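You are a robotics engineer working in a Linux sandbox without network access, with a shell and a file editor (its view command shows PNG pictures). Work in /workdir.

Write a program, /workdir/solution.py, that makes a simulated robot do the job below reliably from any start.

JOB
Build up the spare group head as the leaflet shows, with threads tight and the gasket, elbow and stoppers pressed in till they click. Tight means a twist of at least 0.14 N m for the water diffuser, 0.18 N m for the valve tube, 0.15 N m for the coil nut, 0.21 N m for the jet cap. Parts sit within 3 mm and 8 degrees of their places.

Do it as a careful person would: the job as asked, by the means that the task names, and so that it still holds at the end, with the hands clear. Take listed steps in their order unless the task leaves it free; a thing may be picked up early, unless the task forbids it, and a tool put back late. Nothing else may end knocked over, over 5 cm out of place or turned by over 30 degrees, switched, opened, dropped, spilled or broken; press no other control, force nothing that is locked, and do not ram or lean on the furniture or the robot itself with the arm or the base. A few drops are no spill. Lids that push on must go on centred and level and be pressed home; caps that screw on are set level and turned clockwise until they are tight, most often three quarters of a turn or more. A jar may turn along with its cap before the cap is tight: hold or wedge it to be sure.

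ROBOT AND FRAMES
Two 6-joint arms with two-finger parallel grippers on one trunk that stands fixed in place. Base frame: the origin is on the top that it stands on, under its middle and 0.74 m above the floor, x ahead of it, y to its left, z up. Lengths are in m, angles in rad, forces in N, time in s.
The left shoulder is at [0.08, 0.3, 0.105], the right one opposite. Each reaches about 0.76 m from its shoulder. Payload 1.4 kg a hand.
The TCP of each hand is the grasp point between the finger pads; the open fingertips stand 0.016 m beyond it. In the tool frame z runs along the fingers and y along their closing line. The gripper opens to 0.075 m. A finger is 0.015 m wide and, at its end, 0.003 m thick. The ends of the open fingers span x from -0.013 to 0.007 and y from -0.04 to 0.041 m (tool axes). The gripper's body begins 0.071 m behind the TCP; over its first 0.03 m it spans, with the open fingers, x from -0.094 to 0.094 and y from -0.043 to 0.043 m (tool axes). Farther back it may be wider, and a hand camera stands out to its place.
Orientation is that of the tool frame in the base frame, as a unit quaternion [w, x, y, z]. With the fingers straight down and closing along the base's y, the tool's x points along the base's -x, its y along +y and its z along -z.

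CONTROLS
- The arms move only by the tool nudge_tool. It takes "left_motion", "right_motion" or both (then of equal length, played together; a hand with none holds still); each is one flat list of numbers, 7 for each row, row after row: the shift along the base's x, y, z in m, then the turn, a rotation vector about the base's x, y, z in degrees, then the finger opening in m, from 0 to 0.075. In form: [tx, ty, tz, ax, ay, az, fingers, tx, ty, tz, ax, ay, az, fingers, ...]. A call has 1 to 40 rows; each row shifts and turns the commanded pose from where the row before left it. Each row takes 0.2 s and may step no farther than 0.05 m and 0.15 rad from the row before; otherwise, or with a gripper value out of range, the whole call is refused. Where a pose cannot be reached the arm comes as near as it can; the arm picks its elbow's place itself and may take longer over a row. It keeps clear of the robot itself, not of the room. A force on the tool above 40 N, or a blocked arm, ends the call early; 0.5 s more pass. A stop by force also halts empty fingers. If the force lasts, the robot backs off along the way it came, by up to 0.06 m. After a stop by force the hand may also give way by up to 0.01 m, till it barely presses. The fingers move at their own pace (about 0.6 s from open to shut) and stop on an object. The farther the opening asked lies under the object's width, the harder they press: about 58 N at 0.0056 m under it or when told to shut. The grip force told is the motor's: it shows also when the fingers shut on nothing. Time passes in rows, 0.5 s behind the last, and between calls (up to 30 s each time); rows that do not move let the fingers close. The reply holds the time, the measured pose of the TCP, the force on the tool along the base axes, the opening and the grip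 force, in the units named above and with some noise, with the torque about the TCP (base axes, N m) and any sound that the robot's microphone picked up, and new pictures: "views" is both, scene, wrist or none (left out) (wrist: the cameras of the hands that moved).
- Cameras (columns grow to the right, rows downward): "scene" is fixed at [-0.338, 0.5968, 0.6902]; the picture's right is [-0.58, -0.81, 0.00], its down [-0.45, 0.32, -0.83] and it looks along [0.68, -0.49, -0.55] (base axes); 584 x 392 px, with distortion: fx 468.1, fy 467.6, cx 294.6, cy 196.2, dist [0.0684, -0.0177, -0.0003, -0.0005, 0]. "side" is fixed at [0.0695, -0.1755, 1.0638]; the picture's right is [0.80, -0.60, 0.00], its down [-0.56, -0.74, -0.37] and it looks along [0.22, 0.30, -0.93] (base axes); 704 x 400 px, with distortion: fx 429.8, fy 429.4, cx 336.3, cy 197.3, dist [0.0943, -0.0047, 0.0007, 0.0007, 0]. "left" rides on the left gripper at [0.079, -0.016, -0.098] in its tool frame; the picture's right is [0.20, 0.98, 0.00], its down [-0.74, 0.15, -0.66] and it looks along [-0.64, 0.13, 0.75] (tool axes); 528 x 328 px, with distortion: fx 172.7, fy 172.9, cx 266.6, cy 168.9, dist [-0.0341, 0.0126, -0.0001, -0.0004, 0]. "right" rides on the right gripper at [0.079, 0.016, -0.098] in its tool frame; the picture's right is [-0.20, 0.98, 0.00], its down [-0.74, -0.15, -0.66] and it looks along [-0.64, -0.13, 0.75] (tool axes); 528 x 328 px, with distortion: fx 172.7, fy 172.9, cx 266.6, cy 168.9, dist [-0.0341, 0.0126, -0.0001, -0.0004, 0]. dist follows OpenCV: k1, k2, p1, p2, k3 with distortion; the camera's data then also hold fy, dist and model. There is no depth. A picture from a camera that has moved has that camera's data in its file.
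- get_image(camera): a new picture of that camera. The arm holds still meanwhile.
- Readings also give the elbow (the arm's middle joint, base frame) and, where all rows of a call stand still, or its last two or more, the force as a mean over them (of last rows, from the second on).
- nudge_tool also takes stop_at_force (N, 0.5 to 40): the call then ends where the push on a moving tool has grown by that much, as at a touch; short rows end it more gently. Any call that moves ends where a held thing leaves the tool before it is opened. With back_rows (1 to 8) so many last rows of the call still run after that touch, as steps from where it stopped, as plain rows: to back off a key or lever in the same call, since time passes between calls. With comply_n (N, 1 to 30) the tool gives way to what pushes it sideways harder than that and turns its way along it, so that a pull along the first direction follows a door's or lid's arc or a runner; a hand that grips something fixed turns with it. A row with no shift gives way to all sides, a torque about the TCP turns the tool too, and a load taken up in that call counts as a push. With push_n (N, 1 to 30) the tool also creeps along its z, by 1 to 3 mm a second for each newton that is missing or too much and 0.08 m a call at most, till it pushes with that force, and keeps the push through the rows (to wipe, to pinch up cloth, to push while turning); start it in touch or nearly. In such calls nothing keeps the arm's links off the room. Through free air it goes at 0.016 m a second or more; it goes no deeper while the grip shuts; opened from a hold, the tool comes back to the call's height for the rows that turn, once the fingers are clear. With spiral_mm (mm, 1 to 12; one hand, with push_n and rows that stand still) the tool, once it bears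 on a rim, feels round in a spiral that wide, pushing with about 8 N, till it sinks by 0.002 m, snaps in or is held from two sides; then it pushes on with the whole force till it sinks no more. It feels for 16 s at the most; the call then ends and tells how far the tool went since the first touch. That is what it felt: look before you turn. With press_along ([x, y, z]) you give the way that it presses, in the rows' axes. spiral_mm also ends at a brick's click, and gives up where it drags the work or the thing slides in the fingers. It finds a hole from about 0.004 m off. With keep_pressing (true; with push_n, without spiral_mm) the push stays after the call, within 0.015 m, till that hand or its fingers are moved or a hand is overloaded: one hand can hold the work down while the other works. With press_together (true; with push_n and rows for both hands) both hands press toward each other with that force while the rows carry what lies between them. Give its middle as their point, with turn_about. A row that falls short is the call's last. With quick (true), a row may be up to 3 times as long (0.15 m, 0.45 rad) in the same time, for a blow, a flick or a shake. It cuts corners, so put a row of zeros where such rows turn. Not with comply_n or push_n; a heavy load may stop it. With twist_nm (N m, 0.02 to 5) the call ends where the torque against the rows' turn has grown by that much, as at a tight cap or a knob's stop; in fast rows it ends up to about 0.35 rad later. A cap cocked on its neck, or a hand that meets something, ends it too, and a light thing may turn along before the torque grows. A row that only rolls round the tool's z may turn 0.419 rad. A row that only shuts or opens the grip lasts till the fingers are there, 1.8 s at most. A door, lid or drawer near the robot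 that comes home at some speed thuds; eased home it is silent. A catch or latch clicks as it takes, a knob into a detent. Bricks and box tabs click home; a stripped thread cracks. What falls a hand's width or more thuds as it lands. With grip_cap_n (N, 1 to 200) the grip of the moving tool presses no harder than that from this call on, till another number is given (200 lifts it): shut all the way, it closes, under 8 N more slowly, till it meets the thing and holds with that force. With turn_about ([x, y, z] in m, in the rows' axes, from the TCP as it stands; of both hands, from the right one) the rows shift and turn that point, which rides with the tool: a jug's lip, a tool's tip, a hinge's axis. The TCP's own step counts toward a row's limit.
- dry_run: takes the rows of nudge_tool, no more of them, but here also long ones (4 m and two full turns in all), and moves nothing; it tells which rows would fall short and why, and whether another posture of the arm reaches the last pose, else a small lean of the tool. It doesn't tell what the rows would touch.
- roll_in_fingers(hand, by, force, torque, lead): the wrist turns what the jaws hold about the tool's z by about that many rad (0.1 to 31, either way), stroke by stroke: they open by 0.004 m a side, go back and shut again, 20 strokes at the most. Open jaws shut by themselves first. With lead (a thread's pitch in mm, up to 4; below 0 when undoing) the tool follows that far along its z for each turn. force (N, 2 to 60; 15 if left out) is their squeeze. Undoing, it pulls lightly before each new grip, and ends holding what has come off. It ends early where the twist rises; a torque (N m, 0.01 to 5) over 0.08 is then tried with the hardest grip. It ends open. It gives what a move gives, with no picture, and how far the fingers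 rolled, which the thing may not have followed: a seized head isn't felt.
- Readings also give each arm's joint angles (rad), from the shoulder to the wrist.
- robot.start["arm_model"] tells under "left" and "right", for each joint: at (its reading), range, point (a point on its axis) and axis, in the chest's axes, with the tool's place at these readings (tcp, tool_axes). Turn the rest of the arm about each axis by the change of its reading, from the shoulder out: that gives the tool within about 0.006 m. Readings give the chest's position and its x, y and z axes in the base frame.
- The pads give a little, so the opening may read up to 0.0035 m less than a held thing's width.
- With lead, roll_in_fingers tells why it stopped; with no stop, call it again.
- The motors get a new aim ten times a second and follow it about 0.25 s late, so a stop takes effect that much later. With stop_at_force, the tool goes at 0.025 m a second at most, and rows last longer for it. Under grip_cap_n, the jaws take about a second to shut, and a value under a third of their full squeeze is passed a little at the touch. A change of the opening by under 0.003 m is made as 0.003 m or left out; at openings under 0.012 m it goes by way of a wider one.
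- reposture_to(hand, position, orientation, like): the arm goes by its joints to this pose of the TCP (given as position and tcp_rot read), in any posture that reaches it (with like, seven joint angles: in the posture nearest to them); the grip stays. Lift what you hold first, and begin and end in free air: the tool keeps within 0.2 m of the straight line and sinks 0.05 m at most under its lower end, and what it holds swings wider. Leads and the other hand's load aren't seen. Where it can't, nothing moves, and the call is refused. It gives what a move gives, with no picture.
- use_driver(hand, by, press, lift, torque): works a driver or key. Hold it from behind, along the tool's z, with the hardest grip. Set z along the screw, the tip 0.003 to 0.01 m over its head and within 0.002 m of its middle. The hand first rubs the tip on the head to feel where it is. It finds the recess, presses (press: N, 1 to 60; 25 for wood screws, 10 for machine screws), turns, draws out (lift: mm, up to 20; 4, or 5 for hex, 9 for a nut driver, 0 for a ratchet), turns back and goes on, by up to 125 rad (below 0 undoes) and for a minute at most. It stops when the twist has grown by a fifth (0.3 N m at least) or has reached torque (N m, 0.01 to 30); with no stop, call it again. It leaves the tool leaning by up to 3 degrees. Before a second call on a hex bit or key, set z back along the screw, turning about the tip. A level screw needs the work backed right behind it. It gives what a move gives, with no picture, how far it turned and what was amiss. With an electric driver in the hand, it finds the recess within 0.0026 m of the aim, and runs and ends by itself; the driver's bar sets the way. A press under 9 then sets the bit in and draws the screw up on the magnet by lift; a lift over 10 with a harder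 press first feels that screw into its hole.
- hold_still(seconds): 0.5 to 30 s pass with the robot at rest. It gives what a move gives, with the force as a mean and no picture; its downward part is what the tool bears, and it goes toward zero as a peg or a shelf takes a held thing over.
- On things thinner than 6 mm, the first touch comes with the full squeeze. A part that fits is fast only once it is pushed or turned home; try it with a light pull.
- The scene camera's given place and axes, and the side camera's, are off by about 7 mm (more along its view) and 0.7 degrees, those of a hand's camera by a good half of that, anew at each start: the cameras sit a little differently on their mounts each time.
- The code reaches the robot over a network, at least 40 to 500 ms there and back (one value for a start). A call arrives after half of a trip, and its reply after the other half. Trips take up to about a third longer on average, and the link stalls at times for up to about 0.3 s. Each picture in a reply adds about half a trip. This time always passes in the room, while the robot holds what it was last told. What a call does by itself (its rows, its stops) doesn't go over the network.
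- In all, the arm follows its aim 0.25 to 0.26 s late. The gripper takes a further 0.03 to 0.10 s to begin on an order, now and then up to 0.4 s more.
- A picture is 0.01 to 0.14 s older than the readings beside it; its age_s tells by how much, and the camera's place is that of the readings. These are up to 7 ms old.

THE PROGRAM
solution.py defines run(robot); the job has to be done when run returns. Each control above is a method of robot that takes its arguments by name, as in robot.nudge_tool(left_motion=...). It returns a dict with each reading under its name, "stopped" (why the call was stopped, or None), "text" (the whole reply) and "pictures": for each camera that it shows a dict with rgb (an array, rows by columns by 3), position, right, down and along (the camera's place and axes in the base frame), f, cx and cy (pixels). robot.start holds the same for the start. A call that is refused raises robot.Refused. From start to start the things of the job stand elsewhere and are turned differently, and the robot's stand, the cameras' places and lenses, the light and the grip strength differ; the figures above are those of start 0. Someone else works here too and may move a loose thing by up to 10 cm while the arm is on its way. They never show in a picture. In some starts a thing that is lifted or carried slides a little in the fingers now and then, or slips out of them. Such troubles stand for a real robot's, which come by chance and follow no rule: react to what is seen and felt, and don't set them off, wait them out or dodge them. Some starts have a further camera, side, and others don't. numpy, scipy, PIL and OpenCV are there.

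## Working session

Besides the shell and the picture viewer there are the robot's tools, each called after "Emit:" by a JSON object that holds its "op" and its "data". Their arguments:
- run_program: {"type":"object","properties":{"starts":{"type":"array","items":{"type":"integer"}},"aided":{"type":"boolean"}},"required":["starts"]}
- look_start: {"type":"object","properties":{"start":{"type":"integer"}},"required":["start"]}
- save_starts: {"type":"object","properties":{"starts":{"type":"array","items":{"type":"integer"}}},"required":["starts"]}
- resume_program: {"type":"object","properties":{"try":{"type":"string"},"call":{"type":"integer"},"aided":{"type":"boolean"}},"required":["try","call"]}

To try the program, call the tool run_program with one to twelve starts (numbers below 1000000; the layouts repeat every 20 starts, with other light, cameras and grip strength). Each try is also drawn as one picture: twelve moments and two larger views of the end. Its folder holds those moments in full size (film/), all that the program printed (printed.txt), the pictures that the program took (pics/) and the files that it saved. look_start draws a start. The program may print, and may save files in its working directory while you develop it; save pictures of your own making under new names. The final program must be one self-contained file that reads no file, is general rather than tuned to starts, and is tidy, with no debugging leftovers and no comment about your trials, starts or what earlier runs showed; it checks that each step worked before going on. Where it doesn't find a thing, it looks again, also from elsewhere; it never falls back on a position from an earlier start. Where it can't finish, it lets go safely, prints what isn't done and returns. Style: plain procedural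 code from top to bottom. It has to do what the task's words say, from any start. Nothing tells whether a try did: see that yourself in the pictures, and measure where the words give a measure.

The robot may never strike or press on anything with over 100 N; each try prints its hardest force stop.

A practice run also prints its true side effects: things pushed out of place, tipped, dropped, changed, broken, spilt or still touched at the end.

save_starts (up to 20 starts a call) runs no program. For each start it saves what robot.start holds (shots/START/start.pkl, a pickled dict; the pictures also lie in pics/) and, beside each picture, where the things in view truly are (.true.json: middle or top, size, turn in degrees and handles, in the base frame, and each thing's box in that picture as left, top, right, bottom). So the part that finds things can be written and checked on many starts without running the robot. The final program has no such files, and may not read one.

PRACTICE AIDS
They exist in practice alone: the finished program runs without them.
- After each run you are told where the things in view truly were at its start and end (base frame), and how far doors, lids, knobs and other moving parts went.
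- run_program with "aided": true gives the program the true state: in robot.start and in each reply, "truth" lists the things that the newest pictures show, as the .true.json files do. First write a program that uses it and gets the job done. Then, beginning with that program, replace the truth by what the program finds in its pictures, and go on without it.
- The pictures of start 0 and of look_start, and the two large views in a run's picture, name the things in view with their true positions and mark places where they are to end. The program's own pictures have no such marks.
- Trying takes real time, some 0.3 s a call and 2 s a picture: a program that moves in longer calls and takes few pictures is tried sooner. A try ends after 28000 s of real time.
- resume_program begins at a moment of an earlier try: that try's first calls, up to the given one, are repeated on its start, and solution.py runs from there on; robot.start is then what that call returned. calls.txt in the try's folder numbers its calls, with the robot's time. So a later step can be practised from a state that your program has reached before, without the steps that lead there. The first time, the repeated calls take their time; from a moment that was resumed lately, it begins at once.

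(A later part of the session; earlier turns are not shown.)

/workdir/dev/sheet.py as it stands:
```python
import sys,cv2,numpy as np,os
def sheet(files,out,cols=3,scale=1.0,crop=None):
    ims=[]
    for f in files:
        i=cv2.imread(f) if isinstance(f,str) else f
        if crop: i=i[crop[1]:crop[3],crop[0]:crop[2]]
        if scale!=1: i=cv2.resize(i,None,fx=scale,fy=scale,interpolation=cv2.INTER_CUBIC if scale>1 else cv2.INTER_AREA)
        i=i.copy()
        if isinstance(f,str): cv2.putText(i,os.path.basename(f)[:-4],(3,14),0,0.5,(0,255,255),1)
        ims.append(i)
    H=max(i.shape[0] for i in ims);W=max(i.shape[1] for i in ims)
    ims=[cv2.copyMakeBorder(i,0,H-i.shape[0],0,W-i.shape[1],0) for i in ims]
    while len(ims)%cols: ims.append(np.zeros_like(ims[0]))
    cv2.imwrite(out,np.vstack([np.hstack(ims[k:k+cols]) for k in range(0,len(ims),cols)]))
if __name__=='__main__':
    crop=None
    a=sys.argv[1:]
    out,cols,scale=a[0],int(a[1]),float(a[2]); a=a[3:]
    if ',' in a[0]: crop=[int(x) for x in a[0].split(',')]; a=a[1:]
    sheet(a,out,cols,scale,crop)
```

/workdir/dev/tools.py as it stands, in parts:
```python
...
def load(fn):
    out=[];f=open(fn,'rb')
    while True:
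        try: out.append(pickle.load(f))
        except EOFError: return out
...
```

```bash
cd /workdir; cat dev/src/c_arms.py; cat dev/tools.py; cat dev/build.py
```

```text
# ---------------------------------------------------------------- arms
# job.state holds what is learnt from the pictures, with its covariance in job.doubt. For each arm: the
# errors of the six joint readings, of the base's place and of the tool's length, and a twist of the
# camera on its mount. For the head and each tray: x, y and yaw.

JOINTS = [0, 1, 3, 4, 5, 6]
LEFT_CAMERA = frame(Rotation.from_rotvec([-34.36, -27.96, 74.70], degrees=True).as_matrix(), [78.7, -16.1, -97.8])


def new_hand(name, index):
    model, side = job.reply["arm_model"][name], 1 - 2 * index
    chest = np.array(job.reply["chest position"])
    axes = np.array(model["axis"])[JOINTS]
    tool_axes = Rotation.from_matrix(np.array(model["tool_axes"]).T).as_matrix()
    hand = SimpleNamespace(
        name=name, side=side, zero=np.array(model["at"])[JOINTS], limits=np.array(model["range"])[JOINTS],
        pivots=1000 * (np.array(model["point"])[JOINTS] + chest), axes=axes / norm(axes, axis=1)[:, None],
        home=frame(tool_axes, 1000 * (model["tcp"] + chest)),
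        camera=np.diag([1, side, 1, 1]) @ LEFT_CAMERA @ np.diag([side, 1, 1, 1]),
        errors=slice(16 * index, 16 * index + 10), mount=slice(16 * index + 10, 16 * index + 16), held=None)
    hand.base = hand.pivots[0, :2]
    centre = hand.pivots[5] + hand.axes[5] * ((hand.pivots[4] - hand.pivots[5]) @ hand.axes[5])
    hand.wrist = moved(inv(hand.home), centre)
    hand.links = norm(np.diff([*hand.pivots[1:4], centre], axis=0), axis=1)
    hand.shape_at_zero = arm_shape(hand, hand.home[None])[0][0]
    hand.aim, hand.width = read_pose(hand), opening(hand)
    return hand


def read_pose(hand):
    turn = Rotation.from_quat(np.roll(job.reply[hand.name + "_tcp_rot"], -1))
    return frame(turn.as_matrix(), 1000 * np.array(job.reply[hand.name + "_position"]))


def read_angles(hand):
    return np.array(job.reply[hand.name + "_joint angles"])[JOINTS]


def opening(hand):
    return 1000 * job.reply[hand.name + "_width"]


def force(hand):
    return np.array(job.reply[hand.name + "_wrist_force"])


def chain(hand, angles):
    """The tool's pose at these joint angles, and each joint's twist."""
    pose, pivots, axes = np.eye(4), [], []
    for pivot, axis, angle in zip(hand.pivots, hand.axes, angles - hand.zero):
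        pivots.append(moved(pose, pivot))
        axes.append(pose[:3, :3] @ axis)
        turn = rotation(axis * angle)
        pose = pose @ frame(turn, pivot - turn @ pivot)
    return pose @ hand.home, np.c_[np.cross(pivots, axes), axes].T


def arm_shape(hand, poses):
    """For tool poses: the six joints' angles in the arm's own terms, and the places of the wrist's two motors."""
    tool_x, tool_z = poses[:, :3, 0], poses[:, :3, 2]
    centre = poses[:, :3, :3] @ hand.wrist + poses[:, :3, 3]
    swing = np.arctan2(centre[:, 1] - hand.base[1], centre[:, 0] - hand.base[0])
    out, up = np.c_[np.cos(swing), np.sin(swing), 0 * swing], np.array([0, 0, 1])
    pitch = np.arctan2((tool_z * out).sum(1), -tool_z[:, 2])
    bend = np.arcsin(np.clip((tool_z * np.cross(up, out)).sum(1), -1, 1))
    ahead = out * np.cos(pitch)[:, None] + up * np.sin(pitch)[:, None]
    roll = np.arctan2((np.cross(ahead, -tool_x) * tool_z).sum(1), -(ahead * tool_x).sum(1))
    elbow_end = centre + hand.links[2] * (up * np.cos(pitch)[:, None] - out * np.sin(pitch)[:, None])
    reach = ((elbow_end - [*hand.base, 0]) * out).sum(1) - norm(hand.pivots[1, :2] - hand.base)
    rise = elbow_end[:, 2] - hand.pivots[1, 2]
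    upper, fore, chord = hand.links[0], hand.links[1], np.hypot(reach, rise)
    lift = np.arctan2(rise, reach) + np.arccos(np.clip((upper ** 2 + chord ** 2 - fore ** 2) / (2 * upper * chord), -1, 1))
    fold = np.arccos(np.clip((chord ** 2 - upper ** 2 - fore ** 2) / (2 * upper * fore), -1, 1))
    angles = np.c_[swing * hand.axes[0, 2], -lift, fold, lift - fold - pitch, bend * hand.axes[4, 0],
                   -roll * hand.axes[5, 2]]
    return angles, np.stack([elbow_end, centre + 40 * ahead], 1)


def solve_arm(hand, goals):
    """The joint readings at which the tool truly has these poses."""
    errors = job.state[hand.errors]
    angles = arm_shape(hand, at(*-errors[6:9]) @ np.reshape(goals, (-1, 4, 4)) @ at(z=-errors[9]))[0]
    return angles - hand.shape_at_zero + hand.zero - errors[:6]


def reach_margin(hand, goals):
    """How many degrees the tightest joint stays from its limit."""
    angles = solve_arm(hand, goals)
    return np.degrees(np.minimum(angles - hand.limits[:, 0], hand.limits[:, 1] - angles).min(1))


def true_pose(hand, pose, angles):
    errors = job.state[hand.errors]
    bent = chain(hand, angles + errors[:6])[0] @ inv(chain(hand, angles)[0])
    return at(*errors[6:9]) @ bent @ pose @ at(z=errors[9])


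def where(hand):
    return true_pose(hand, read_pose(hand), read_angles(hand))


def as_read(hand, goal):
    """What the readings will say when the tool truly has this pose."""
    errors, angles = job.state[hand.errors], solve_arm(hand, goal)[0]
    bent = chain(hand, angles + errors[:6])[0] @ inv(chain(hand, angles)[0])
    return inv(bent) @ at(*-errors[6:9]) @ goal @ at(z=-errors[9])


# ---------------------------------------------------------------- motion

def command(control, **arguments):
    reply = getattr(job.robot, control)(**arguments)
    job.reply = {**job.reply, **reply}
    return reply


def steps(hand, start, goal, pace):
    """Poses along a straight line; the wrist rolls the way that its joint allows."""
    radials = [bearing(pose[:2, 3] - hand.base) for pose in (start, goal)]
    first, last = (radial + wrap(yaw_of(pose) - radial) for radial, pose in zip(radials, (start, goal)))
    level = at(yaw=-first) @ start
    tilt = untwist(inv(level) @ at(yaw=-last) @ goal) * [0, 0, 0, 1, 1, 1]
    shift = goal[:3, 3] - start[:3, 3]
    count = int(max(norm(shift) / pace, (abs(last - first) + np.degrees(norm(tilt))) / min(8, pace / 2))) + 1
    return [frame((at(yaw=first + share * (last - first)) @ level @ twist(share * tilt))[:3, :3],
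                  start[:3, 3] + share * shift) for share in np.arange(1, count + 1) / count]


def play(hand, poses, width=None, rest=0, **options):
    """Leads the commanded pose through these poses, given as they will be read."""
    hand.width = hand.width if width is None else float(np.clip(width, 0, 75))
    poses = list(poses) + [poses[-1] if poses else hand.aim] * rest
    views = options.pop("views", "none")
    for first in range(0, len(poses), 40):
        rows = []
        for pose in poses[first:first + 40]:
            turn = untwist(pose @ inv(hand.aim))[3:]
            rows += [*(pose[:3, 3] - hand.aim[:3, 3]) / 1000, *np.degrees(turn), hand.width / 1000]
            hand.aim = pose
        reply = command("nudge_tool", views=views if first + 40 >= len(poses) else "none",
                        **{hand.name + "_motion": [float(number) for number in rows]}, **options)
        if reply["stopped"] or "out of reach" in reply["text"] or "push_n" in options:
            hand.aim = read_pose(hand)
            break
    return reply


def move(hand, *goals, pace=30, **options):
    """Goes through these true poses in straight lines."""
    poses = [hand.aim]
    for goal in goals:
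        poses += steps(hand, poses[-1], as_read(hand, goal), pace)
    return play(hand, poses[1:], **options)


def correct(hand, goal, pace=10, **options):
    """Shifts the command by what the tool still lacks of the goal."""
    now, goal = read_pose(hand), as_read(hand, goal)
    aim = frame(goal[:3, :3] @ now[:3, :3].T @ hand.aim[:3, :3], hand.aim[:3, 3] + goal[:3, 3] - now[:3, 3])
    return play(hand, steps(hand, hand.aim, aim, pace), **options)


def settle(hand, goal, within=0.5, tries=4):
    for _ in range(tries):
        miss = untwist(inv(where(hand)) @ goal)
        if norm(miss[:3]) < within and np.degrees(norm(miss[3:])) < 2 * within:
            break
        correct(hand, goal)


def raised(pose, by):
    return at(z=by) @ pose


import sys,os,pickle,json,glob,copy
sys.path.insert(0,'/workdir/dev')
import build
for _f in sorted(glob.glob('/workdir/dev/src/*.py')): exec(compile(open(_f).read(),_f,'exec'),globals())
from sheet import sheet
np.set_printoptions(precision=2,suppress=True,linewidth=170)
def load(fn):
    out=[];f=open(fn,'rb')
    while True:
        try: out.append(pickle.load(f))
        except EOFError: return out
def offline(start):
    job.reply=dict(start);start_calibration();job.left,job.right=new_hand('left',0),new_hand('right',1)
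def view_of(r,h):
    job.reply={**job.reply,**r};return new_view(getattr(job,h),r)
def draw(view,items,scale=3,crop=None,rot=True,label=''):
    im=np.clip(view.image[...,::-1],0,255).astype('u1');x0=y0=0
    if crop is not None:
        x0,y0,x1,y1=[int(v) for v in crop];x0,y0=int(np.clip(x0,-300,528)),int(np.clip(y0,-300,328));x1,y1=x0+int(crop[2]-crop[0]),y0+int(crop[3]-crop[1])
        im=cv2.copyMakeBorder(im,400,400,400,400,0)[y0+400:y1+400,x0+400:x1+400]
    im=cv2.resize(im,None,fx=scale,fy=scale,interpolation=cv2.INTER_CUBIC)
    for k,it in enumerate(items):
        if isinstance(it,tuple):
            uv=project(view,moved(it[1],outline(view,it[0],it[1],2.5)[:,:3]));uv=uv[nearest(view.free,uv)]
        else: uv=it
        for u in uv:
            if np.abs(u).max()<2500: cv2.circle(im,tuple((((u-[x0,y0]+.5)*scale-.5)*16).astype(int)),12,[(255,0,255),(0,0,255),(0,255,255),(255,255,0)][k%4],-1,cv2.LINE_AA,4)
    if rot: im=cv2.rotate(im,cv2.ROTATE_180)
    if label: cv2.putText(im,label,(2,12),0,.45,(0,255,255),1)
    return im
def around(view,items,point,half=30,size=240,label=''):
    u=project(view,np.array(point,float));return draw(view,items,size/(2*half),(u[0]-half,u[1]-half,u[0]+half,u[1]+half),label=label)
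class Logged:
    """Passes calls to the robot and keeps them in log.pkl."""
    def __init__(s,robot,first=0): s.r=robot;s.n=first;s.Refused=robot.Refused;s.start=robot.start;s.put('start',{},robot.start)
    def put(s,name,kw,r):
        r={**r,'pictures':{k:v for k,v in r.get('pictures',{}).items() if name!='start' or k in('left','right')}}
        with open('log.pkl','ab') as f: pickle.dump((s.n,name,kw,r),f)
    def __getattr__(s,name):
        def call(**kw):
            r=getattr(s.r,name)(**kw);s.n+=1;s.put(name,kw,r)
            t=extra_text(r)
            if t: note(f'  #{s.n} {name}:',t)
            return r
        return call
def extra_text(r): return ' | '.join(l for l in r['text'].split('\n') if not l.startswith(('clock','left_','right_','chest','left joints','right joints','truth')))
def note(*a):
    with open('notes.txt','a') as f: print(*a,file=f)
def checkpoint(name):
    d={k:v for k,v in vars(job).items() if k not in('robot','views')};d['reply']={k:v for k,v in job.reply.items() if k!='pictures'}
    pickle.dump((job.robot.n,d),open(f'cp_{name}.pkl','wb'));note('CHECKPOINT',name,'call',job.robot.n)
def restore(robot,path):
    n,d=pickle.load(open('/workdir/runs/'+path,'rb'));vars(job).update(d);job.robot=Logged(robot,n);job.reply={**job.reply,**robot.start}
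def truth(name,r=None):
    t=(r or job.reply).get('truth');t=t.get('things',t) if isinstance(t,dict) else t
    return [x for x in t or [] if x['name']==name]
def show(hand,tag=''):
    W=where(hand);e=untwist(read_pose(hand)@inv(hand.aim))[3:]
    note(f'#{job.robot.n}',tag,hand.name[0],W[:3,3].round(1),'lag',(read_pose(hand)[:3,3]-hand.aim[:3,3]).round(1),np.degrees(e).round(1),'F',force(hand),'M',job.reply[hand.name+'_wrist_torque'],'w',round(opening(hand),1),job.reply[hand.name+'_grasp_force'])
def save(im,name): cv2.imwrite(name+'.png',im)
import glob,os
d=os.path.dirname(os.path.abspath(__file__))
def source(): return ''.join(open(f).read() for f in sorted(glob.glob(d+'/src/*.py')))
if __name__=='__main__': open(d+'/sol.py','w').write(source())
```

```bash
cd /workdir; cat dev/src/d_pictures.py
```

```text
# ---------------------------------------------------------------- pictures

def new_view(hand, reply):
    picture = reply["pictures"][hand.name]
    view = SimpleNamespace(
        hand=hand, pose=read_pose(hand), angles=read_angles(hand), width=opening(hand),
        focal=np.array([picture["f"], picture["fy"]]), centre=np.array([picture["cx"], picture["cy"]]),
        lens=np.array(picture["dist"]), image=(255 * (picture["rgb"] / 255) ** 0.7).astype("f4"), blockers=[])
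    view.grain = grain_of(view.image)
    aim_view(view)
    return view


def aim_view(view):
    """Places the picture's camera by the present calibration, and masks the gripper out."""
    hand = view.hand
    view.mount = hand.camera @ twist(job.state[hand.mount])
    view.tool = true_pose(hand, view.pose, view.angles)
    view.camera = view.tool @ view.mount
    mask = np.zeros(view.image.shape[:2], "u1")
    hulls = [np.add(hull, [0, view.width / 2, 0]) * [1, side, 1] for hull in FINGER_HULLS for side in (1, -1)]
    for hull in hulls + [GRIPPER_HULL]:
        corners = pixels(view, moved(inv(view.mount), hull))
        cv2.fillConvexPoly(mask, cv2.convexHull(np.round(corners).astype("i4")), 1)
    mask[:2], mask[-2:], mask[:, :2], mask[:, -2:] = 1, 1, 1, 1
    view.free = cv2.dilate(mask, np.ones((3, 3), "u1")) == 0


def look(hand, *goals, **options):
    reply = move(hand, *goals, rest=2, views="wrist", **options)
    if hand.name not in reply["pictures"] or reply["stopped"]:
        reply = play(hand, [], rest=2, views="wrist")
    return new_view(hand, reply)


def grain_of(image):
    """A map of the picture's edges: the direction doubled as a complex number, the size up to one."""
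    smooth = cv2.GaussianBlur(image, (0, 0), 0.6)
    across, down = (cv2.Scharr(smooth, cv2.CV_32F, k, 1 - k, scale=1 / 32) for k in (1, 0))
    energy = (across ** 2 + down ** 2).sum(2)
    floor = 9 + 3 * np.median(energy)
    return ((across + 1j * down) ** 2).sum(2) / (cv2.dilate(energy, np.ones((3, 3))) + floor)


def pixels(view, points):
    """Where points, given in the camera's frame, show in the picture."""
    depth = np.maximum(points[..., 2], 1e-3)
    x, y = points[..., 0] / depth, points[..., 1] / depth
    square = np.minimum(x * x + y * y, 6)
    k1, k2, p1, p2, k3 = view.lens
    gain = 1 + square * (k1 + square * (k2 + square * k3))
    bent = np.stack([x * gain + 2 * p1 * x * y + p2 * (square + 2 * x * x),
                     y * gain + p1 * (square + 2 * y * y) + 2 * p2 * x * y], -1)
    return np.clip(bent * view.focal + view.centre, -3000, 3000)


def project(view, points):
    return pixels(view, moved(inv(view.camera), points))


def sample(image, spots, how=cv2.INTER_LINEAR):
    flat = np.asarray(spots, "f4").reshape(-1, 2)
    rows = np.resize(flat, (len(flat) // 1024 + 1, 1024, 2))
    found = cv2.remap(image, rows, None, how, borderMode=cv2.BORDER_REPLICATE)
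    return found.reshape(-1, *image.shape[2:])[:len(flat)].reshape(*spots.shape[:-1], *image.shape[2:])


def nearest(image, spots):
    index = np.clip(spots + 0.5, 0, np.array(image.shape[1::-1]) - 1).astype(int)
    return image[index[..., 1], index[..., 0]]


def outline(view, shape, pose, spacing=2):
    """The shape's edges that the camera can see, as points and directions in the shape's frame."""
    eye = (inv(pose) @ view.camera)[:3, 3]
    step = max(0.8, spacing * norm(eye) / view.focal[0])
    edges = np.vstack([piece for solid in shape for piece in solid_edges(solid, eye, step)])
    edges = edges[~hidden(shape, eye, edges[:, :3])]
    for other, other_pose in view.blockers:
        if other is not shape:
            into = inv(other_pose) @ pose
            edges = edges[~hidden(other, moved(into, eye), moved(into, edges[:, :3]), 1)]
    return edges


def trace(view, edges, into_camera):
    """The edge points' pixels and their normals in the picture."""
    points = edges[:, :3] @ np.swapaxes(into_camera[..., :3, :3], -1, -2) + into_camera[..., None, :3, 3]
    spots = pixels(view, points)
    along = pixels(view, points + 0.2 * edges[:, 3:] @ np.swapaxes(into_camera[..., :3, :3], -1, -2)) - spots
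    along /= norm(along, axis=-1, keepdims=True) + 1e-9
    return points, spots, along[..., ::-1] * [-1, 1]


def agreement(view, edges, into_camera, free):
    """For each pose, how well the picture's edges agree with these, summed, and how many are in view."""
    _, spots, normals = trace(view, edges, into_camera)
    seen = nearest(free, spots)
    grain = sample(view.grain.view("f4").reshape(*free.shape, 2), spots)
    doubled = normals[..., 0] ** 2 - normals[..., 1] ** 2, 2 * normals[..., 0] * normals[..., 1]
    return (seen * (grain[..., 0] * doubled[0] + grain[..., 1] * doubled[1])).sum(-1), seen.sum(-1)


def edge_equations(view, edges, into_camera, reach, free):
    """Normal equations for a twist of the shape that lays its edges on the nearest ones in the picture."""
    points, spots, normals = trace(view, edges, into_camera)
    seen = nearest(free, spots)
    edges, points, spots, normals = edges[seen], points[seen], spots[seen], normals[seen]
    if len(edges) < 3:
        return np.zeros((6, 6)), np.zeros(6)
    offsets = np.arange(-reach - 1, reach + 1.1, 0.5)
    across = spots[:, None] + normals[:, None] * offsets[:, None]
    profile = sum(sample(view.image, across + k * normals[:, None, ::-1] * [-1, 1], cv2.INTER_CUBIC)
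                  for k in (-0.7, 0, 0.7)) / 3
    slope = norm(profile[:, 2:] - profile[:, :-2], axis=2)
    before, here, after, offsets = slope[:, :-2], slope[:, 1:-1], slope[:, 2:], offsets[2:-2]
    merit = (here > before) * (here >= after) * np.minimum(here, 60) ** 0.5 * np.exp(-(offsets / reach) ** 2)
    best = np.arange(len(edges)), merit.argmax(1)
    bend = np.minimum(before[best] - 2 * here[best] + after[best], -1e-6)
    miss = offsets[best[1]] + np.clip(0.25 * (before[best] - after[best]) / bend, -0.5, 0.5)
    weight = (merit[best] > 0) * np.clip((here[best] - 3) / 20, 0, 1) / (1 + (4 * miss / reach) ** 2) / 0.7 ** 2
    pull = np.stack([((pixels(view, points + 0.1 * axis) - spots) * normals).sum(1) / 0.1
                     for axis in into_camera[:3, :3].T], 1)
    slopes = np.c_[pull, np.cross(edges[:, :3], pull)]
    return slopes.T @ (slopes * weight[:, None]), slopes.T @ (weight * miss)


def fit(views, shape, guess, doubt, reaches=(3, 2, 2, 1.5, 1.5), start=None):
    """Lays a shape on the pictures. Returns its pose, the covariance and how well the edges agree."""
    pose, belief = guess if start is None else start, inv(doubt)
    for reach in reaches:
        square, pull = belief.copy(), -belief @ untwist(inv(guess) @ pose)
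        for view in views:
            more = edge_equations(view, outline(view, shape, pose), inv(view.camera) @ pose, reach, view.free)
            square, pull = square + more[0], pull + more[1]
        pose = pose @ twist(np.linalg.solve(square, pull))
    total, count = scores(views, shape, pose, [pose])
    return SimpleNamespace(pose=pose, doubt=inv(square), total=total[0], count=count[0],
                           match=total[0] / (count[0] + 10))


def scores(views, shape, typical, poses, spacing=2):
    """The agreement and the count of edge points for many poses that look much like the typical one."""
    total, count = np.zeros(len(poses)), np.zeros(len(poses))
    for view in views:
        edges = outline(view, shape, typical, spacing)
        for first in range(0, len(poses) * (len(edges) > 0), 500):
            more = agreement(view, edges, inv(view.camera) @ np.array(poses[first:first + 500]), view.free)
            total[first:first + 500] += more[0]
            count[first:first + 500] += more[1]
    return total, count


def seek(views, shape, guess, xs, ys, yaws=(0,), zs=(0,), spacing=2):
    """The best of a grid of poses around the guess."""
    poses = [guess @ at(*offset) for offset in grid(xs, ys, zs, yaws)]
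    total, count = scores(views, shape, guess, poses, spacing)
    return poses[np.argmax(total / np.sqrt(count + 10))]


def span(half, step):
    return step * np.arange(-round(half / step), round(half / step) + 1)


# ---------------------------------------------------------------- calibration

BODIES = {"head": slice(32, 35), "left tray": slice(35, 38), "right tray": slice(38, 41)}


def start_calibration():
    arm = np.r_[np.radians([1, 1, 1, 1.5, 1.5, 2]), 1.5, 1.5, 2.5, 3, 2.7, 2.7, 4.5, np.radians([0.3] * 3)]
    job.state, job.doubt = np.zeros(41), np.diag(np.r_[arm, arm, np.ones(9)] ** 2)


def body_pose(body):
    x, y, yaw = job.state[BODIES[body]]
    return at(x, y, 0, np.degrees(yaw))


def put_body(body, pose, sigma, angle):
    """Sets a body's place afresh, with this doubt in mm and degrees."""
    rows = BODIES[body]
    job.state[rows] = *pose[:2, 3], np.radians(yaw_of(pose))
    job.doubt[rows], job.doubt[:, rows] = 0, 0
    job.doubt[rows, rows] = np.diag([sigma, sigma, np.radians(angle)]) ** 2


def learn(slopes, prior, change, posterior):
    """Takes a fitted twist, whose prior was that of the state plus noise, into the state."""
    gain = job.doubt @ slopes.T @ inv(prior)
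    job.state = job.state + gain @ change
    job.doubt = job.doubt - gain @ (prior - posterior) @ gain.T


def finger_edges(hand, width):
    pieces = []
    for side in (1, -1):
        for start, end in FINGER_EDGES[:2 if side == -hand.side and width < 70 else 3]:
            edges = line(np.add(start, [0, width / 2, 0]), np.add(end, [0, width / 2, 0]), 2.5)
            pieces.append(edges * [1, side, 1, 1, side, 1])
    return np.vstack(pieces)


def calibrate_mount(hand, views):
    """Finds where the camera sits on the gripper, from the outline of the fingers."""
    everywhere = np.ones_like(views[0].free)
    mounts = np.array([hand.camera @ at(*offset) for offset in grid(span(9, 1), span(9, 1), span(14, 2))])
    merit = sum(agreement(view, finger_edges(hand, view.width)[::3], inv(mounts), everywhere)[0] for view in views)
    mount, belief = mounts[merit.argmax()], inv(spread(2.7, 2.7, 4.5, 0.3, 0.3, 0.3))
    for reach in (3, 2, 2, 1.5, 1.5, 1.5):
        square, pull, across = belief.copy(), -belief @ untwist(inv(hand.camera) @ mount), -carry_twist(mount)
        for view in views:
            more = edge_equations(view, finger_edges(hand, view.width), inv(mount), reach, everywhere)
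            square += across.T @ more[0] @ across * 2 / len(views)
            pull += across.T @ more[1] * 2 / len(views)
        mount = mount @ twist(np.linalg.solve(square, pull))
    job.state[hand.mount] = untwist(inv(hand.camera) @ mount)
    job.doubt[hand.mount, hand.mount] = inv(square) + spread(0.2, 0.2, 0.3, 0.02, 0.02, 0.02)


def body_doubt(view, body):
    """How the body's pose, as it appears in the picture, depends on the state, and its covariance."""
    hand, into = view.hand, inv(body_pose(body))
    slopes = np.zeros((6, len(job.state)))
    joints = chain(hand, view.angles + job.state[hand.errors][:6])[1]
    slopes[:, hand.errors] = -carry_twist(into) @ np.c_[joints, np.eye(6, 3), np.r_[view.tool[:3, 2], 0, 0, 0]]
    slopes[:, hand.mount] = -carry_twist(into @ view.camera)
    slopes[:2, BODIES[body]], slopes[5, BODIES[body]] = into[:2, :3] * [1, 1, 0], [0, 0, 1]
    noise = carry_twist(into @ view.tool)
    return slopes, slopes @ job.doubt @ slopes.T + noise @ spread(0.6, 0.6, 0.6, 0.27, 0.27, 0.22) @ noise.T


def observe(view, body, shape, reaches=(3, 2, 2, 1.5, 1.5), start=None, least=0.3):
    """Fits a body in one picture and learns from it. Returns its pose as the camera sees it, or None."""
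    aim_view(view)
    slopes, prior = body_doubt(view, body)
    found = fit([view], shape, body_pose(body), prior, reaches, start)
    change = untwist(inv(body_pose(body)) @ found.pose)
    if found.match < least or change @ inv(prior) @ change > 40:
        return None
    seen = inv(view.camera) @ found.pose
    learn(slopes, prior, change, found.doubt)
    aim_view(view)
    return view.camera @ seen
```

Emit:
{"op": "resume_program", "data": {"try": "007_start0", "call": 16}}

```text
start 0: the program ran to its end; ended at 187 s after 160 calls; force stops 0; side effects: none; picture: runs/010_start0/film.png
truly, at the start (base frame, m): spare group head middle [0.276, 0.053, 0.028], turned -164.0 degrees; shower cup middle [0.253, 0.437, 0.016], turned -90.0 degrees; valve seal middle [0.243, 0.36, 0.02], turned -90.0 degrees; valve plunger middle [0.298, 0.504, 0.014], turned 43.0 degrees; solenoid coil middle [0.354, 0.325, 0.024], turned -90.0 degrees; coil washer middle [0.246, -0.117, 0.019], turned -90.0 degrees; flow jet middle [0.286, -0.18, 0.017], turned 25.0 degrees; jet strainer middle [0.315, -0.344, 0.011], turned 28.0 degrees; copper ring middle [0.356, -0.18, 0.019], turned -90.0 degrees; water diffuser middle [0.246, 0.303, 0.012], turned -90.0 degrees; blue gasket middle [0.343, 0.433, 0.01], turned -90.0 degrees; valve tube middle [0.301, 0.3, 0.041], turned -90.0 degrees; coil nut middle [0.301, -0.117, 0.011], turned -90.0 degrees; drain elbow middle [0.358, -0.117, 0.017], turned -90.0 degrees; jet cap middle [0.365, -0.236, 0.019], turned 144.0 degrees; red stopper middle [0.272, -0.241, 0.016], turned -131.0 degrees
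truly, at the end (base frame, m): spare group head middle [0.276, 0.053, 0.028], turned -164.0 degrees; shower cup middle [0.253, 0.437, 0.016], turned -90.0 degrees; valve seal middle [0.243, 0.36, 0.02], turned -90.0 degrees; valve plunger middle [0.298, 0.504, 0.014], turned 43.0 degrees; solenoid coil middle [0.354, 0.325, 0.024], turned -90.0 degrees; coil washer middle [0.246, -0.117, 0.019], turned -90.0 degrees; flow jet middle [0.286, -0.18, 0.017], turned 25.0 degrees; jet strainer middle [0.315, -0.344, 0.011], turned 28.0 degrees; copper ring middle [0.356, -0.18, 0.019], turned -90.0 degrees; water diffuser middle [0.246, 0.303, 0.012], turned -90.0 degrees; blue gasket middle [0.343, 0.433, 0.01], turned -90.0 degrees; valve tube middle [0.301, 0.3, 0.041], turned -90.0 degrees; coil nut middle [0.301, -0.117, 0.011], turned -90.0 degrees; drain elbow middle [0.358, -0.117, 0.017], turned -90.0 degrees; jet cap middle [0.365, -0.236, 0.019], turned 144.0 degrees; red stopper middle [0.272, -0.241, 0.016], turned -131.0 degrees
```

View /workdir/start0/pics/000_side.png

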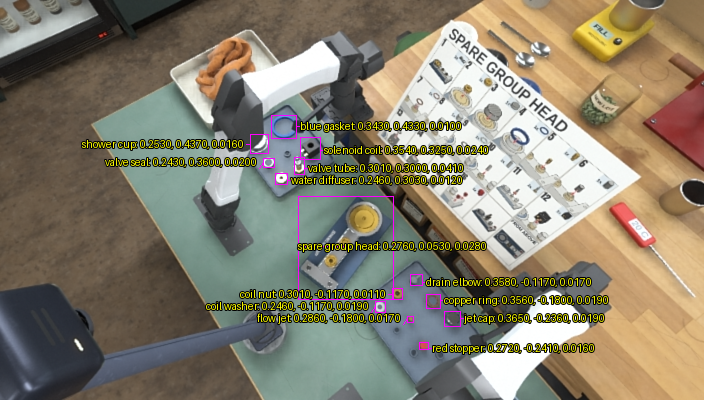

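View /workdir/start0/pics/000_scene.png

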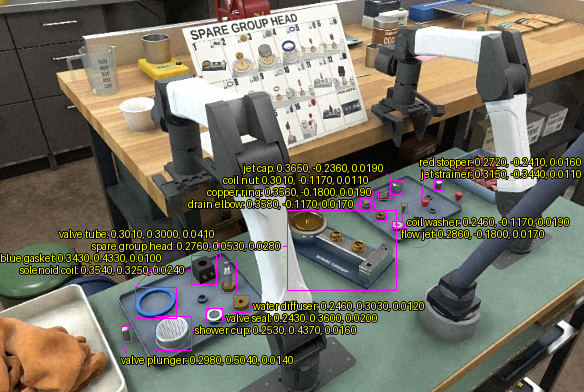

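```bash
cd /workdir/runs/010_start0; cat notes.txt | cut -c1-220; cat > /tmp/s.py <<'E'
import pickle,numpy as np
np.set_printoptions(precision=2,suppress=True,linewidth=200)
o=pickle.load(open('stick.pkl','rb'))
for i,(n,aim,rd,aa,ra,F) in enumerate(o[:60]):
    print(n[0],aim[:3,3],rd[:3,3]-aim[:3,3],np.degrees(ra-aa),F)
E
python3 /tmp/s.py
```

```text
CHECKPOINT cal call 16
#79 touch 0 read z 20.5 l [173.  166.9  23.8] lag [ 3.  -3.1  0.9] [ 0.   0.  -0.1] F [0.4 0.1 1.4] M [0.0, 0.02, -0.01] w 0.0 40.5
#80 touch 0 read z 17.8 l [172.1 167.8  21.1] lag [ 2.2 -2.2  1.2] [ 0.   0.  -0.2] F [ 0.8 -0.4  1.2] M [0.04, -0.01, 0.04] w 0.0 40.0
#81 touch 0 read z 17.3 l [172.5 167.7  20.6] lag [ 2.5 -2.4  3.7] [-0.1 -0.  -0.1] F [ 0.2 -0.4  4.7] M [0.02, 0.05, -0.03] w 0.0 40.2
#82 touch 0 read z 17.3 l [172.6 167.7  20.6] lag [ 2.6 -2.4  6.7] [-0.2  0.1 -0.1] F [-0.4 -0.5  7.9] M [0.05, 0.01, 0.0] w 0.0 39.8
#83 touch 0 read z 17.3 l [172.3 167.6  20.6] lag [ 2.4 -2.5  9.7] [-0.2  0.1 -0.1] F [ 0.8 -0.7 10.9] M [0.05, 0.03, -0.02] w 0.0 40.2
#84 touch 0 read z 17.2 l [172.3 167.6  20.5] lag [ 2.4 -2.5 12.6] [-0.2  0.1 -0.1] F [ 0.4 -0.9 13.8] M [0.05, 0.0, 0.0] w 0.0 40.3
#85 touch 0 read z 17.1 l [172.3 167.6  20.4] lag [ 2.4 -2.5 15.5] [-0.2  0.1 -0.1] F [ 0.  -0.9 16. ] M [0.07, 0.03, 0.01] w 0.0 40.2
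  #87 nudge_tool: left hand out of reach, approached as far as the arm can: row 4 (row 4: the arm would meet the robot's body; short by 0.003 m and 0.07 rad)
#88 touch 30 read z 47.8 l [172.  168.2  51.8] lag [0.4 0.3 1.6] [-0.  -0.1  0. ] F [-0.4 -0.5  0. ] M [0.01, 0.01, 0.02] w 0.0 39.6
#89 touch 30 read z 47.8 l [172.  168.2  51.8] lag [0.4 0.3 4.6] [-0.  -0.1  0. ] F [ 0.4 -0.7  0.5] M [0.0, -0.03, -0.01] w 0.0 39.9
#90 touch 30 read z 47.8 l [172.  168.2  51.8] lag [0.4 0.3 7.6] [-0.  -0.1  0. ] F [0.5 0.1 1. ] M [-0.04, 0.0, 0.01] w 0.0 40.4
  #91 nudge_tool: left hand out of reach, approached as far as the arm can: row 1 (row 1: the arm would meet the robot's body; short by 0.003 m and 0.0 rad)
#91 touch 30 read z 47.8 l [171.9 168.2  51.8] lag [0. 0. 0.] [ 0. -0. -0.] F [-0.2 -0.7  0.5] M [0.0, 0.01, 0.01] w 0.0 39.8
  #92 nudge_tool: left hand out of reach, approached as far as the arm can: row 1 (row 1: the arm would meet the robot's body; short by 0.003 m and 0.0 rad)
#92 touch 30 read z 47.8 l [171.9 168.2  51.8] lag [0. 0. 0.] [ 0. -0. -0.] F [-0.1 -0.1  0.1] M [-0.01, 0.01, 0.03] w 0.0 40.0
#93 touch 30 read z 47.7 l [171.9 167.7  51.7] lag [ 0.  -0.5  2.9] [-0.1  0.  -0. ] F [ 1.4 -0.9 -0.3] M [0.01, 0.01, -0.02] w 0.0 40.1
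  #94 nudge_tool: left hand out of reach, approached as far as the arm can: row 1 (row 1: the arm would meet the robot's body; short by 0.004 m and 0.0 rad)
#94 touch 30 read z 47.7 l [171.9 167.8  51.7] lag [0. 0. 0.] [-0. -0.  0.] F [ 0.9 -0.5  0.9] M [0.0, -0.02, 0.0] w 0.0 39.6
  #95 nudge_tool: left hand out of reach, approached as far as the arm can: row 1 (row 1: the arm would meet the robot's body; short by 0.001 m and 0.122 rad)
#159 touch 0 read z 22.9 r [ 153.6 -165.6   26.6] lag [3.5 4.5 3.7] [ 0.1 -0.3  0.1] F [ 0.5 -0.8  0.2] M [0.01, 0.03, -0.02] w 0.0 40.9
#160 touch 0 read z 19.5 r [ 153.7 -165.1   23.2] lag [3.7 5.  3.3] [-0.  -0.2  0.1] F [-0.4  0.  -1. ] M [-0.01, 0.01, -0.02] w 0.0 40.7
#161 touch 0 read z 17.1 r [ 153.1 -165.4   20.9] lag [3.1 4.8 3.9] [ 0.1 -0.3  0.2] F [ 0.8 -0.8  4.9] M [0.0, 0.03, -0.02] w 0.0 39.9
#162 touch 0 read z 17.0 r [ 153.  -165.3   20.8] lag [3.  4.9 6.8] [ 0.1 -0.3  0.2] F [0.4 0.5 6.7] M [-0.01, 0.04, 0.02] w 0.0 41.3
#163 touch 0 read z 16.9 r [ 153.  -165.2   20.7] lag [3.  5.  9.7] [ 0.1 -0.3  0.2] F [-1.  -0.7  9.7] M [-0.03, 0.03, 0.0] w 0.0 40.5
#164 touch 0 read z 16.7 r [ 153.  -165.2   20.5] lag [ 3.   5.  12.5] [ 0.1 -0.3  0.2] F [ 0.1 -1.5 12.7] M [-0.06, 0.05, 0.01] w 0.0 41.5
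#165 touch 0 read z 16.6 r [ 153.2 -165.4   20.4] lag [ 3.2  4.8 15.4] [ 0.1 -0.3  0.1] F [-0.6 -0.4 16.1] M [-0.04, 0.05, -0.03] w 0.0 40.3
  #167 nudge_tool: right hand out of reach, approached as far as the arm can: row 4 (row 4: the arm would meet the robot's body; short by 0.002 m and 0.07 rad)
#168 touch 30 read z 51.4 r [ 153.1 -165.5   55. ] lag [0.  0.3 2.2] [ 0.2 -0.1  0. ] F [-0.9  0.1  0.8] M [0.01, -0.01, 0.0] w 0.0 40.7
#169 touch 30 read z 51.4 r [ 153.1 -165.5   55. ] lag [0.  0.3 5.2] [ 0.2 -0.1  0. ] F [-0.2  1.5  0.2] M [0.02, -0.02, 0.0] w 0.0 40.7
#170 touch 30 read z 51.4 r [ 153.1 -165.5   55. ] lag [0.  0.3 8.2] [ 0.2 -0.1  0. ] F [-0.4  0.8  1. ] M [-0.06, 0.0, -0.02] w 0.0 40.9
  #171 nudge_tool: right hand out of reach, approached as far as the arm can: row 1 (row 1: the arm would meet the robot's body; short by 0.003 m and 0.0 rad)
#171 touch 30 read z 51.4 r [ 153.1 -165.5   55. ] lag [0. 0. 0.] [ 0. -0. -0.] F [ 0.4  0.4 -1.1] M [-0.01, 0.01, -0.06] w 0.0 41.0
  #172 nudge_tool: right hand out of reach, approached as far as the arm can: row 1 (row 1: the arm would meet the robot's body; short by 0.004 m and 0.0 rad)
#172 touch 30 read z 51.4 r [ 153.1 -165.5   55. ] lag [0. 0. 0.] [ 0. -0. -0.] F [-0.2  0.3 -0.4] M [0.02, 0.01, 0.0] w 0.0 40.2
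  #173 nudge_tool: right hand out of reach, approached as far as the arm can: row 1 (row 1: the arm would meet the robot's body; short by 0.003 m and 0.0 rad)
#173 touch 30 read z 51.4 r [ 153.1 -165.5   55. ] lag [0. 0. 0.] [ 0. -0. -0.] F [ 0.1  0.2 -0.2] M [-0.03, 0.03, 0.01] w 0.0 40.6
  #174 nudge_tool: right hand out of reach, approached as far as the arm can: row 1 (row 1: the arm would meet the robot's body; short by 0.003 m and 0.0 rad)
#174 touch 30 read z 51.4 r [ 153.1 -165.5   55. ] lag [0. 0. 0.] [ 0. -0. -0.] F [0.1 0.3 0.2] M [0.01, 0.01, 0.0] w 0.0 41.3
  #175 nudge_tool: right hand out of reach, approached as far as the arm can: row 1 (row 1: the arm would meet the robot's body; short by 0.001 m and 0.122 rad)
l [170.23 170.1   55.89] [ 1.67 -2.4  -0.19] [-0.07  0.77 -0.44 -0.31 -0.2  -0.06] [-0.4  0.1  0.4]
l [170.93 170.1   55.89] [ 1.07 -1.9  -0.29] [ 0.07  0.63 -0.33 -0.23 -0.07  0.06] [-0.4  0.6 -0.3]
l [171.63 170.1   55.89] [ 1.67 -2.2   0.11] [-0.01  0.77 -0.51 -0.18 -0.08 -0.01] [-0.4  0.1 -0.7]
l [172.33 170.1   55.89] [ 0.97 -2.2   0.11] [ 0.15  0.65 -0.43 -0.14 -0.06  0.15] [-1.2  0.  -0.1]
l [173.03 170.1   55.89] [ 1.67 -2.5  -0.09] [ 0.11  0.99 -0.61 -0.16 -0.01  0.1 ] [-1.  -1.5  0.6]
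l [173.73 170.1   55.89] [ 1.27 -2.   -0.49] [ 0.04  0.97 -0.5  -0.14 -0.05  0.18] [-0.4  0.5  0. ]
l [173.03 170.1   55.89] [ 1.87 -1.8  -0.49] [ 0.01  0.98 -0.5  -0.19  0.09  0.04] [ 0.7  0.7 -0.7]
l [172.33 170.1   55.89] [ 2.47 -1.8   0.01] [-0.1   1.05 -0.66 -0.1   0.05 -0.22] [ 0.9  0.3 -0.3]
l [171.63 170.1   55.89] [ 2.87 -2.    0.01] [-0.16  1.15 -0.73 -0.14  0.04 -0.27] [ 1.1 -0.1  0.2]
l [170.93 170.1   55.89] [ 2.67 -2.6   0.71] [-0.14  0.98 -0.78 -0.12 -0.11 -0.24] [ 0.3 -0.6  0. ]
l [170.23 170.1   55.89] [ 3.37 -2.5   0.71] [-0.32  1.08 -0.84 -0.15 -0.15 -0.42] [ 0.3 -0.5 -0.3]
l [169.53 170.1   55.89] [ 3.87 -2.4   1.01] [-0.57  1.08 -0.91 -0.13 -0.28 -0.55] [ 1.2  0.  -0.3]
l [168.83 170.1   55.89] [ 4.57 -2.5   0.91] [-0.6   1.27 -1.01 -0.17 -0.19 -0.7 ] [ 1.  -0.7  0.1]
l [168.13 170.1   55.89] [ 3.87 -3.    1.11] [-0.4   1.08 -0.93 -0.21 -0.21 -0.49] [0.6 0.4 0.1]
l [167.43 170.1   55.89] [ 3.47 -2.1   0.31] [-0.49  1.16 -0.79 -0.18 -0.22 -0.58] [ 0.2 -0.5  0.7]
l [166.73 170.1   55.89] [ 3.27 -2.8   0.51] [-0.3   1.24 -0.89 -0.17 -0.19 -0.4 ] [-0.9  0.7  0.2]
l [167.43 170.1   55.89] [ 3.07 -2.7   0.21] [-0.32  1.05 -0.7  -0.31 -0.25 -0.41] [-0.8  0.5  0.3]
l [168.13 170.1   55.89] [ 2.17 -2.3   0.41] [-0.19  0.81 -0.6  -0.18 -0.23 -0.29] [-0.4 -0.3  0.5]
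l [168.83 170.1   55.89] [ 1.97 -2.2   0.21] [-0.18  0.76 -0.52 -0.21 -0.22 -0.17] [-1.  -0.8  0.6]
l [169.53 170.1   55.89] [ 1.87 -1.3   0.01] [-0.29  0.75 -0.47 -0.1  -0.18 -0.28] [-1.   1.5 -0.8]
l [169.53 170.8   55.89] [ 1.87 -2.    0.01] [-0.14  0.88 -0.55 -0.15 -0.15 -0.14] [-1.2  0.5 -0.1]
l [169.53 171.5   55.89] [ 2.17 -2.4   0.11] [ 0.01  0.94 -0.61 -0.21  0.02  0.  ] [-0.5 -0.1 -0.4]
l [169.53 172.2   55.89] [ 2.67 -2.8  -0.19] [-0.02  1.12 -0.65 -0.35  0.02 -0.03] [-0.3  0.  -1.2]
l [169.53 172.9   55.89] [ 2.77 -3.1   0.11] [-0.03  1.01 -0.65 -0.39 -0.04 -0.03] [ 0.  -0.3  0.2]
l [169.53 173.6   55.89] [ 2.67 -3.8   0.21] [ 0.14  1.12 -0.74 -0.41 -0.01  0.13] [-0.5 -0.9 -0.1]
l [169.53 174.3   55.89] [ 2.37 -3.4   0.71] [ 0.13  0.97 -0.76 -0.24 -0.01  0.12] [ 0.2  0.2 -0.9]
l [169.53 173.6   55.89] [ 2.67 -1.8   0.91] [-0.22  0.88 -0.75 -0.   -0.01 -0.23] [ 0.9 -0.7  0.5]
l [169.53 172.9   55.89] [ 2.17 -1.8   0.71] [-0.19  0.76 -0.63 -0.04 -0.12 -0.29] [ 0.  -0.2  0.1]
l [169.53 172.2   55.89] [ 1.97 -1.5   0.21] [-0.15  0.85 -0.57 -0.04 -0.06 -0.26] [ 0.5  0.8 -1. ]
l [169.53 171.5   55.89] [ 1.87 -1.    0.71] [-0.23  0.71 -0.61  0.13 -0.07 -0.34] [-0.3  0.1 -1.1]
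l [169.53 170.8   55.89] [ 1.77 -0.8   0.41] [-0.23  0.68 -0.52  0.08 -0.08 -0.45] [0.1 1.1 0. ]
l [169.53 170.1   55.89] [ 1.87 -0.9  -0.19] [-0.3   0.85 -0.48 -0.03 -0.13 -0.4 ] [-0.1 -0.5  0.1]
l [169.53 169.4   55.89] [ 1.77 -1.1   0.01] [-0.24  0.86 -0.54  0.02 -0.12 -0.34] [ 0.3  1.  -0.9]
l [169.53 168.7   55.89] [ 1.97 -1.   -0.39] [-0.3   0.9  -0.47 -0.09 -0.14 -0.41] [ 0.5  0.2 -0.1]
l [169.53 168.    55.89] [ 1.47 -0.7  -0.39] [-0.33  0.71 -0.35 -0.06 -0.25 -0.52] [0.2 0.3 0. ]
l [169.53 167.3   55.89] [ 0.97 -1.3   0.11] [-0.1   0.71 -0.47  0.05 -0.21 -0.3 ] [ 0.   1.7 -0.9]
l [169.53 168.    55.89] [ 1.67 -2.    0.11] [-0.09  0.84 -0.56 -0.1  -0.16 -0.19] [-0.5  0.3 -0.4]
l [169.53 168.7   55.89] [ 1.67 -2.7   0.11] [ 0.05  0.98 -0.64 -0.16 -0.13 -0.05] [-0.8 -0.1 -0.6]
l [169.53 169.4   55.89] [ 2.07 -3.    0.31] [ 0.02  1.09 -0.75 -0.15 -0.14 -0.08] [-0.5  0.6  0.4]
l [169.53 170.1   55.89] [ 2.17 -3.7   0.21] [ 0.14  1.24 -0.83 -0.24 -0.12  0.04] [0.5 0.3 0.3]
l [169.53 170.1   56.59] [ 2.17 -3.7  -0.49] [ 0.14  1.28 -0.69 -0.41 -0.12  0.04] [ 0.5 -1.2  0. ]
l [169.53 170.1   57.29] [ 1.57 -3.   -0.39] [ 0.14  1.04 -0.56 -0.3  -0.12  0.04] [-0.6  0.7 -0.2]
l [169.53 170.1   57.99] [ 1.47 -2.2  -0.89] [-0.01  0.9  -0.35 -0.37 -0.13 -0.01] [-1.5  0.   0.2]
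l [169.53 170.1   58.69] [ 1.97 -2.2  -0.79] [-0.13  0.97 -0.42 -0.37 -0.15 -0.12] [ 0.2 -0.8 -0.1]
l [169.53 170.1   59.39] [ 1.17 -1.6  -1.19] [-0.09  0.86 -0.26 -0.32 -0.2  -0.19] [ 0.1 -0.1 -0.8]
l [169.53 170.1   60.09] [ 1.77 -2.   -1.09] [-0.15  1.03 -0.39 -0.36 -0.21 -0.24] [-0.4  0.  -0.9]
l [169.53 170.1   59.39] [ 1.77 -2.   -0.49] [-0.15  1.   -0.51 -0.21 -0.21 -0.24] [-0.3  0.4 -0.3]
l [169.53 170.1   58.69] [ 2.27 -1.7   0.21] [-0.19  0.93 -0.63 -0.07 -0.07 -0.29] [-0.9  0.5  0.4]
l [169.53 170.1   57.99] [ 2.07 -1.8   0.91] [-0.1   0.89 -0.76  0.11 -0.06 -0.32] [ 0.4 -0.6  0. ]
l [169.53 170.1   57.29] [ 2.07 -2.    1.11] [-0.13  0.75 -0.72  0.06 -0.11 -0.23] [ 0.1 -0.5 -0.7]
l [169.53 170.1   56.59] [ 2.37 -2.2   1.71] [-0.16  0.81 -0.9   0.17 -0.12 -0.26] [ 0.5 -0.6 -0.2]
l [169.53 170.1   55.89] [ 2.07 -3.1   2.31] [-0.    0.84 -1.06  0.25 -0.2  -0.1 ] [0.2 0.1 0.3]
l [169.53 170.1   55.19] [ 1.57 -2.7   1.41] [ 0.08  0.89 -0.88  0.17 -0.13 -0.02] [-1.  -0.1  0.6]
l [169.53 170.1   54.49] [ 1.67 -2.9   2.11] [ 0.05  0.75 -0.96  0.24 -0.19 -0.05] [1.  0.3 0.9]
l [169.53 170.1   53.79] [ 1.77 -3.1   1.81] [ 0.06  0.82 -0.93  0.14 -0.18 -0.03] [0.1 1.6 0.7]
l [169.53 170.1   53.09] [ 2.17 -2.5   1.51] [-0.1   0.67 -0.77  0.03 -0.16 -0.2 ] [-0.2  0.5  1.2]
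l [169.53 170.1   53.79] [ 1.87 -2.4   0.91] [-0.1   0.75 -0.68 -0.04 -0.21 -0.19] [-0.5 -0.3 -0.1]
l [169.53 170.1   54.49] [ 1.87 -2.4   0.21] [-0.1   0.79 -0.54 -0.22 -0.21 -0.19] [ 0.5 -0.3  0.2]
l [169.53 170.1   55.19] [ 2.07 -2.7  -0.09] [-0.03  1.06 -0.64 -0.23 -0.15 -0.13] [-0.5 -0.1 -0.1]
l [169.53 170.1   55.89] [ 2.07 -2.7  -0.79] [-0.03  1.09 -0.5  -0.41 -0.15 -0.13] [-0.5  0.1  0. ]
```

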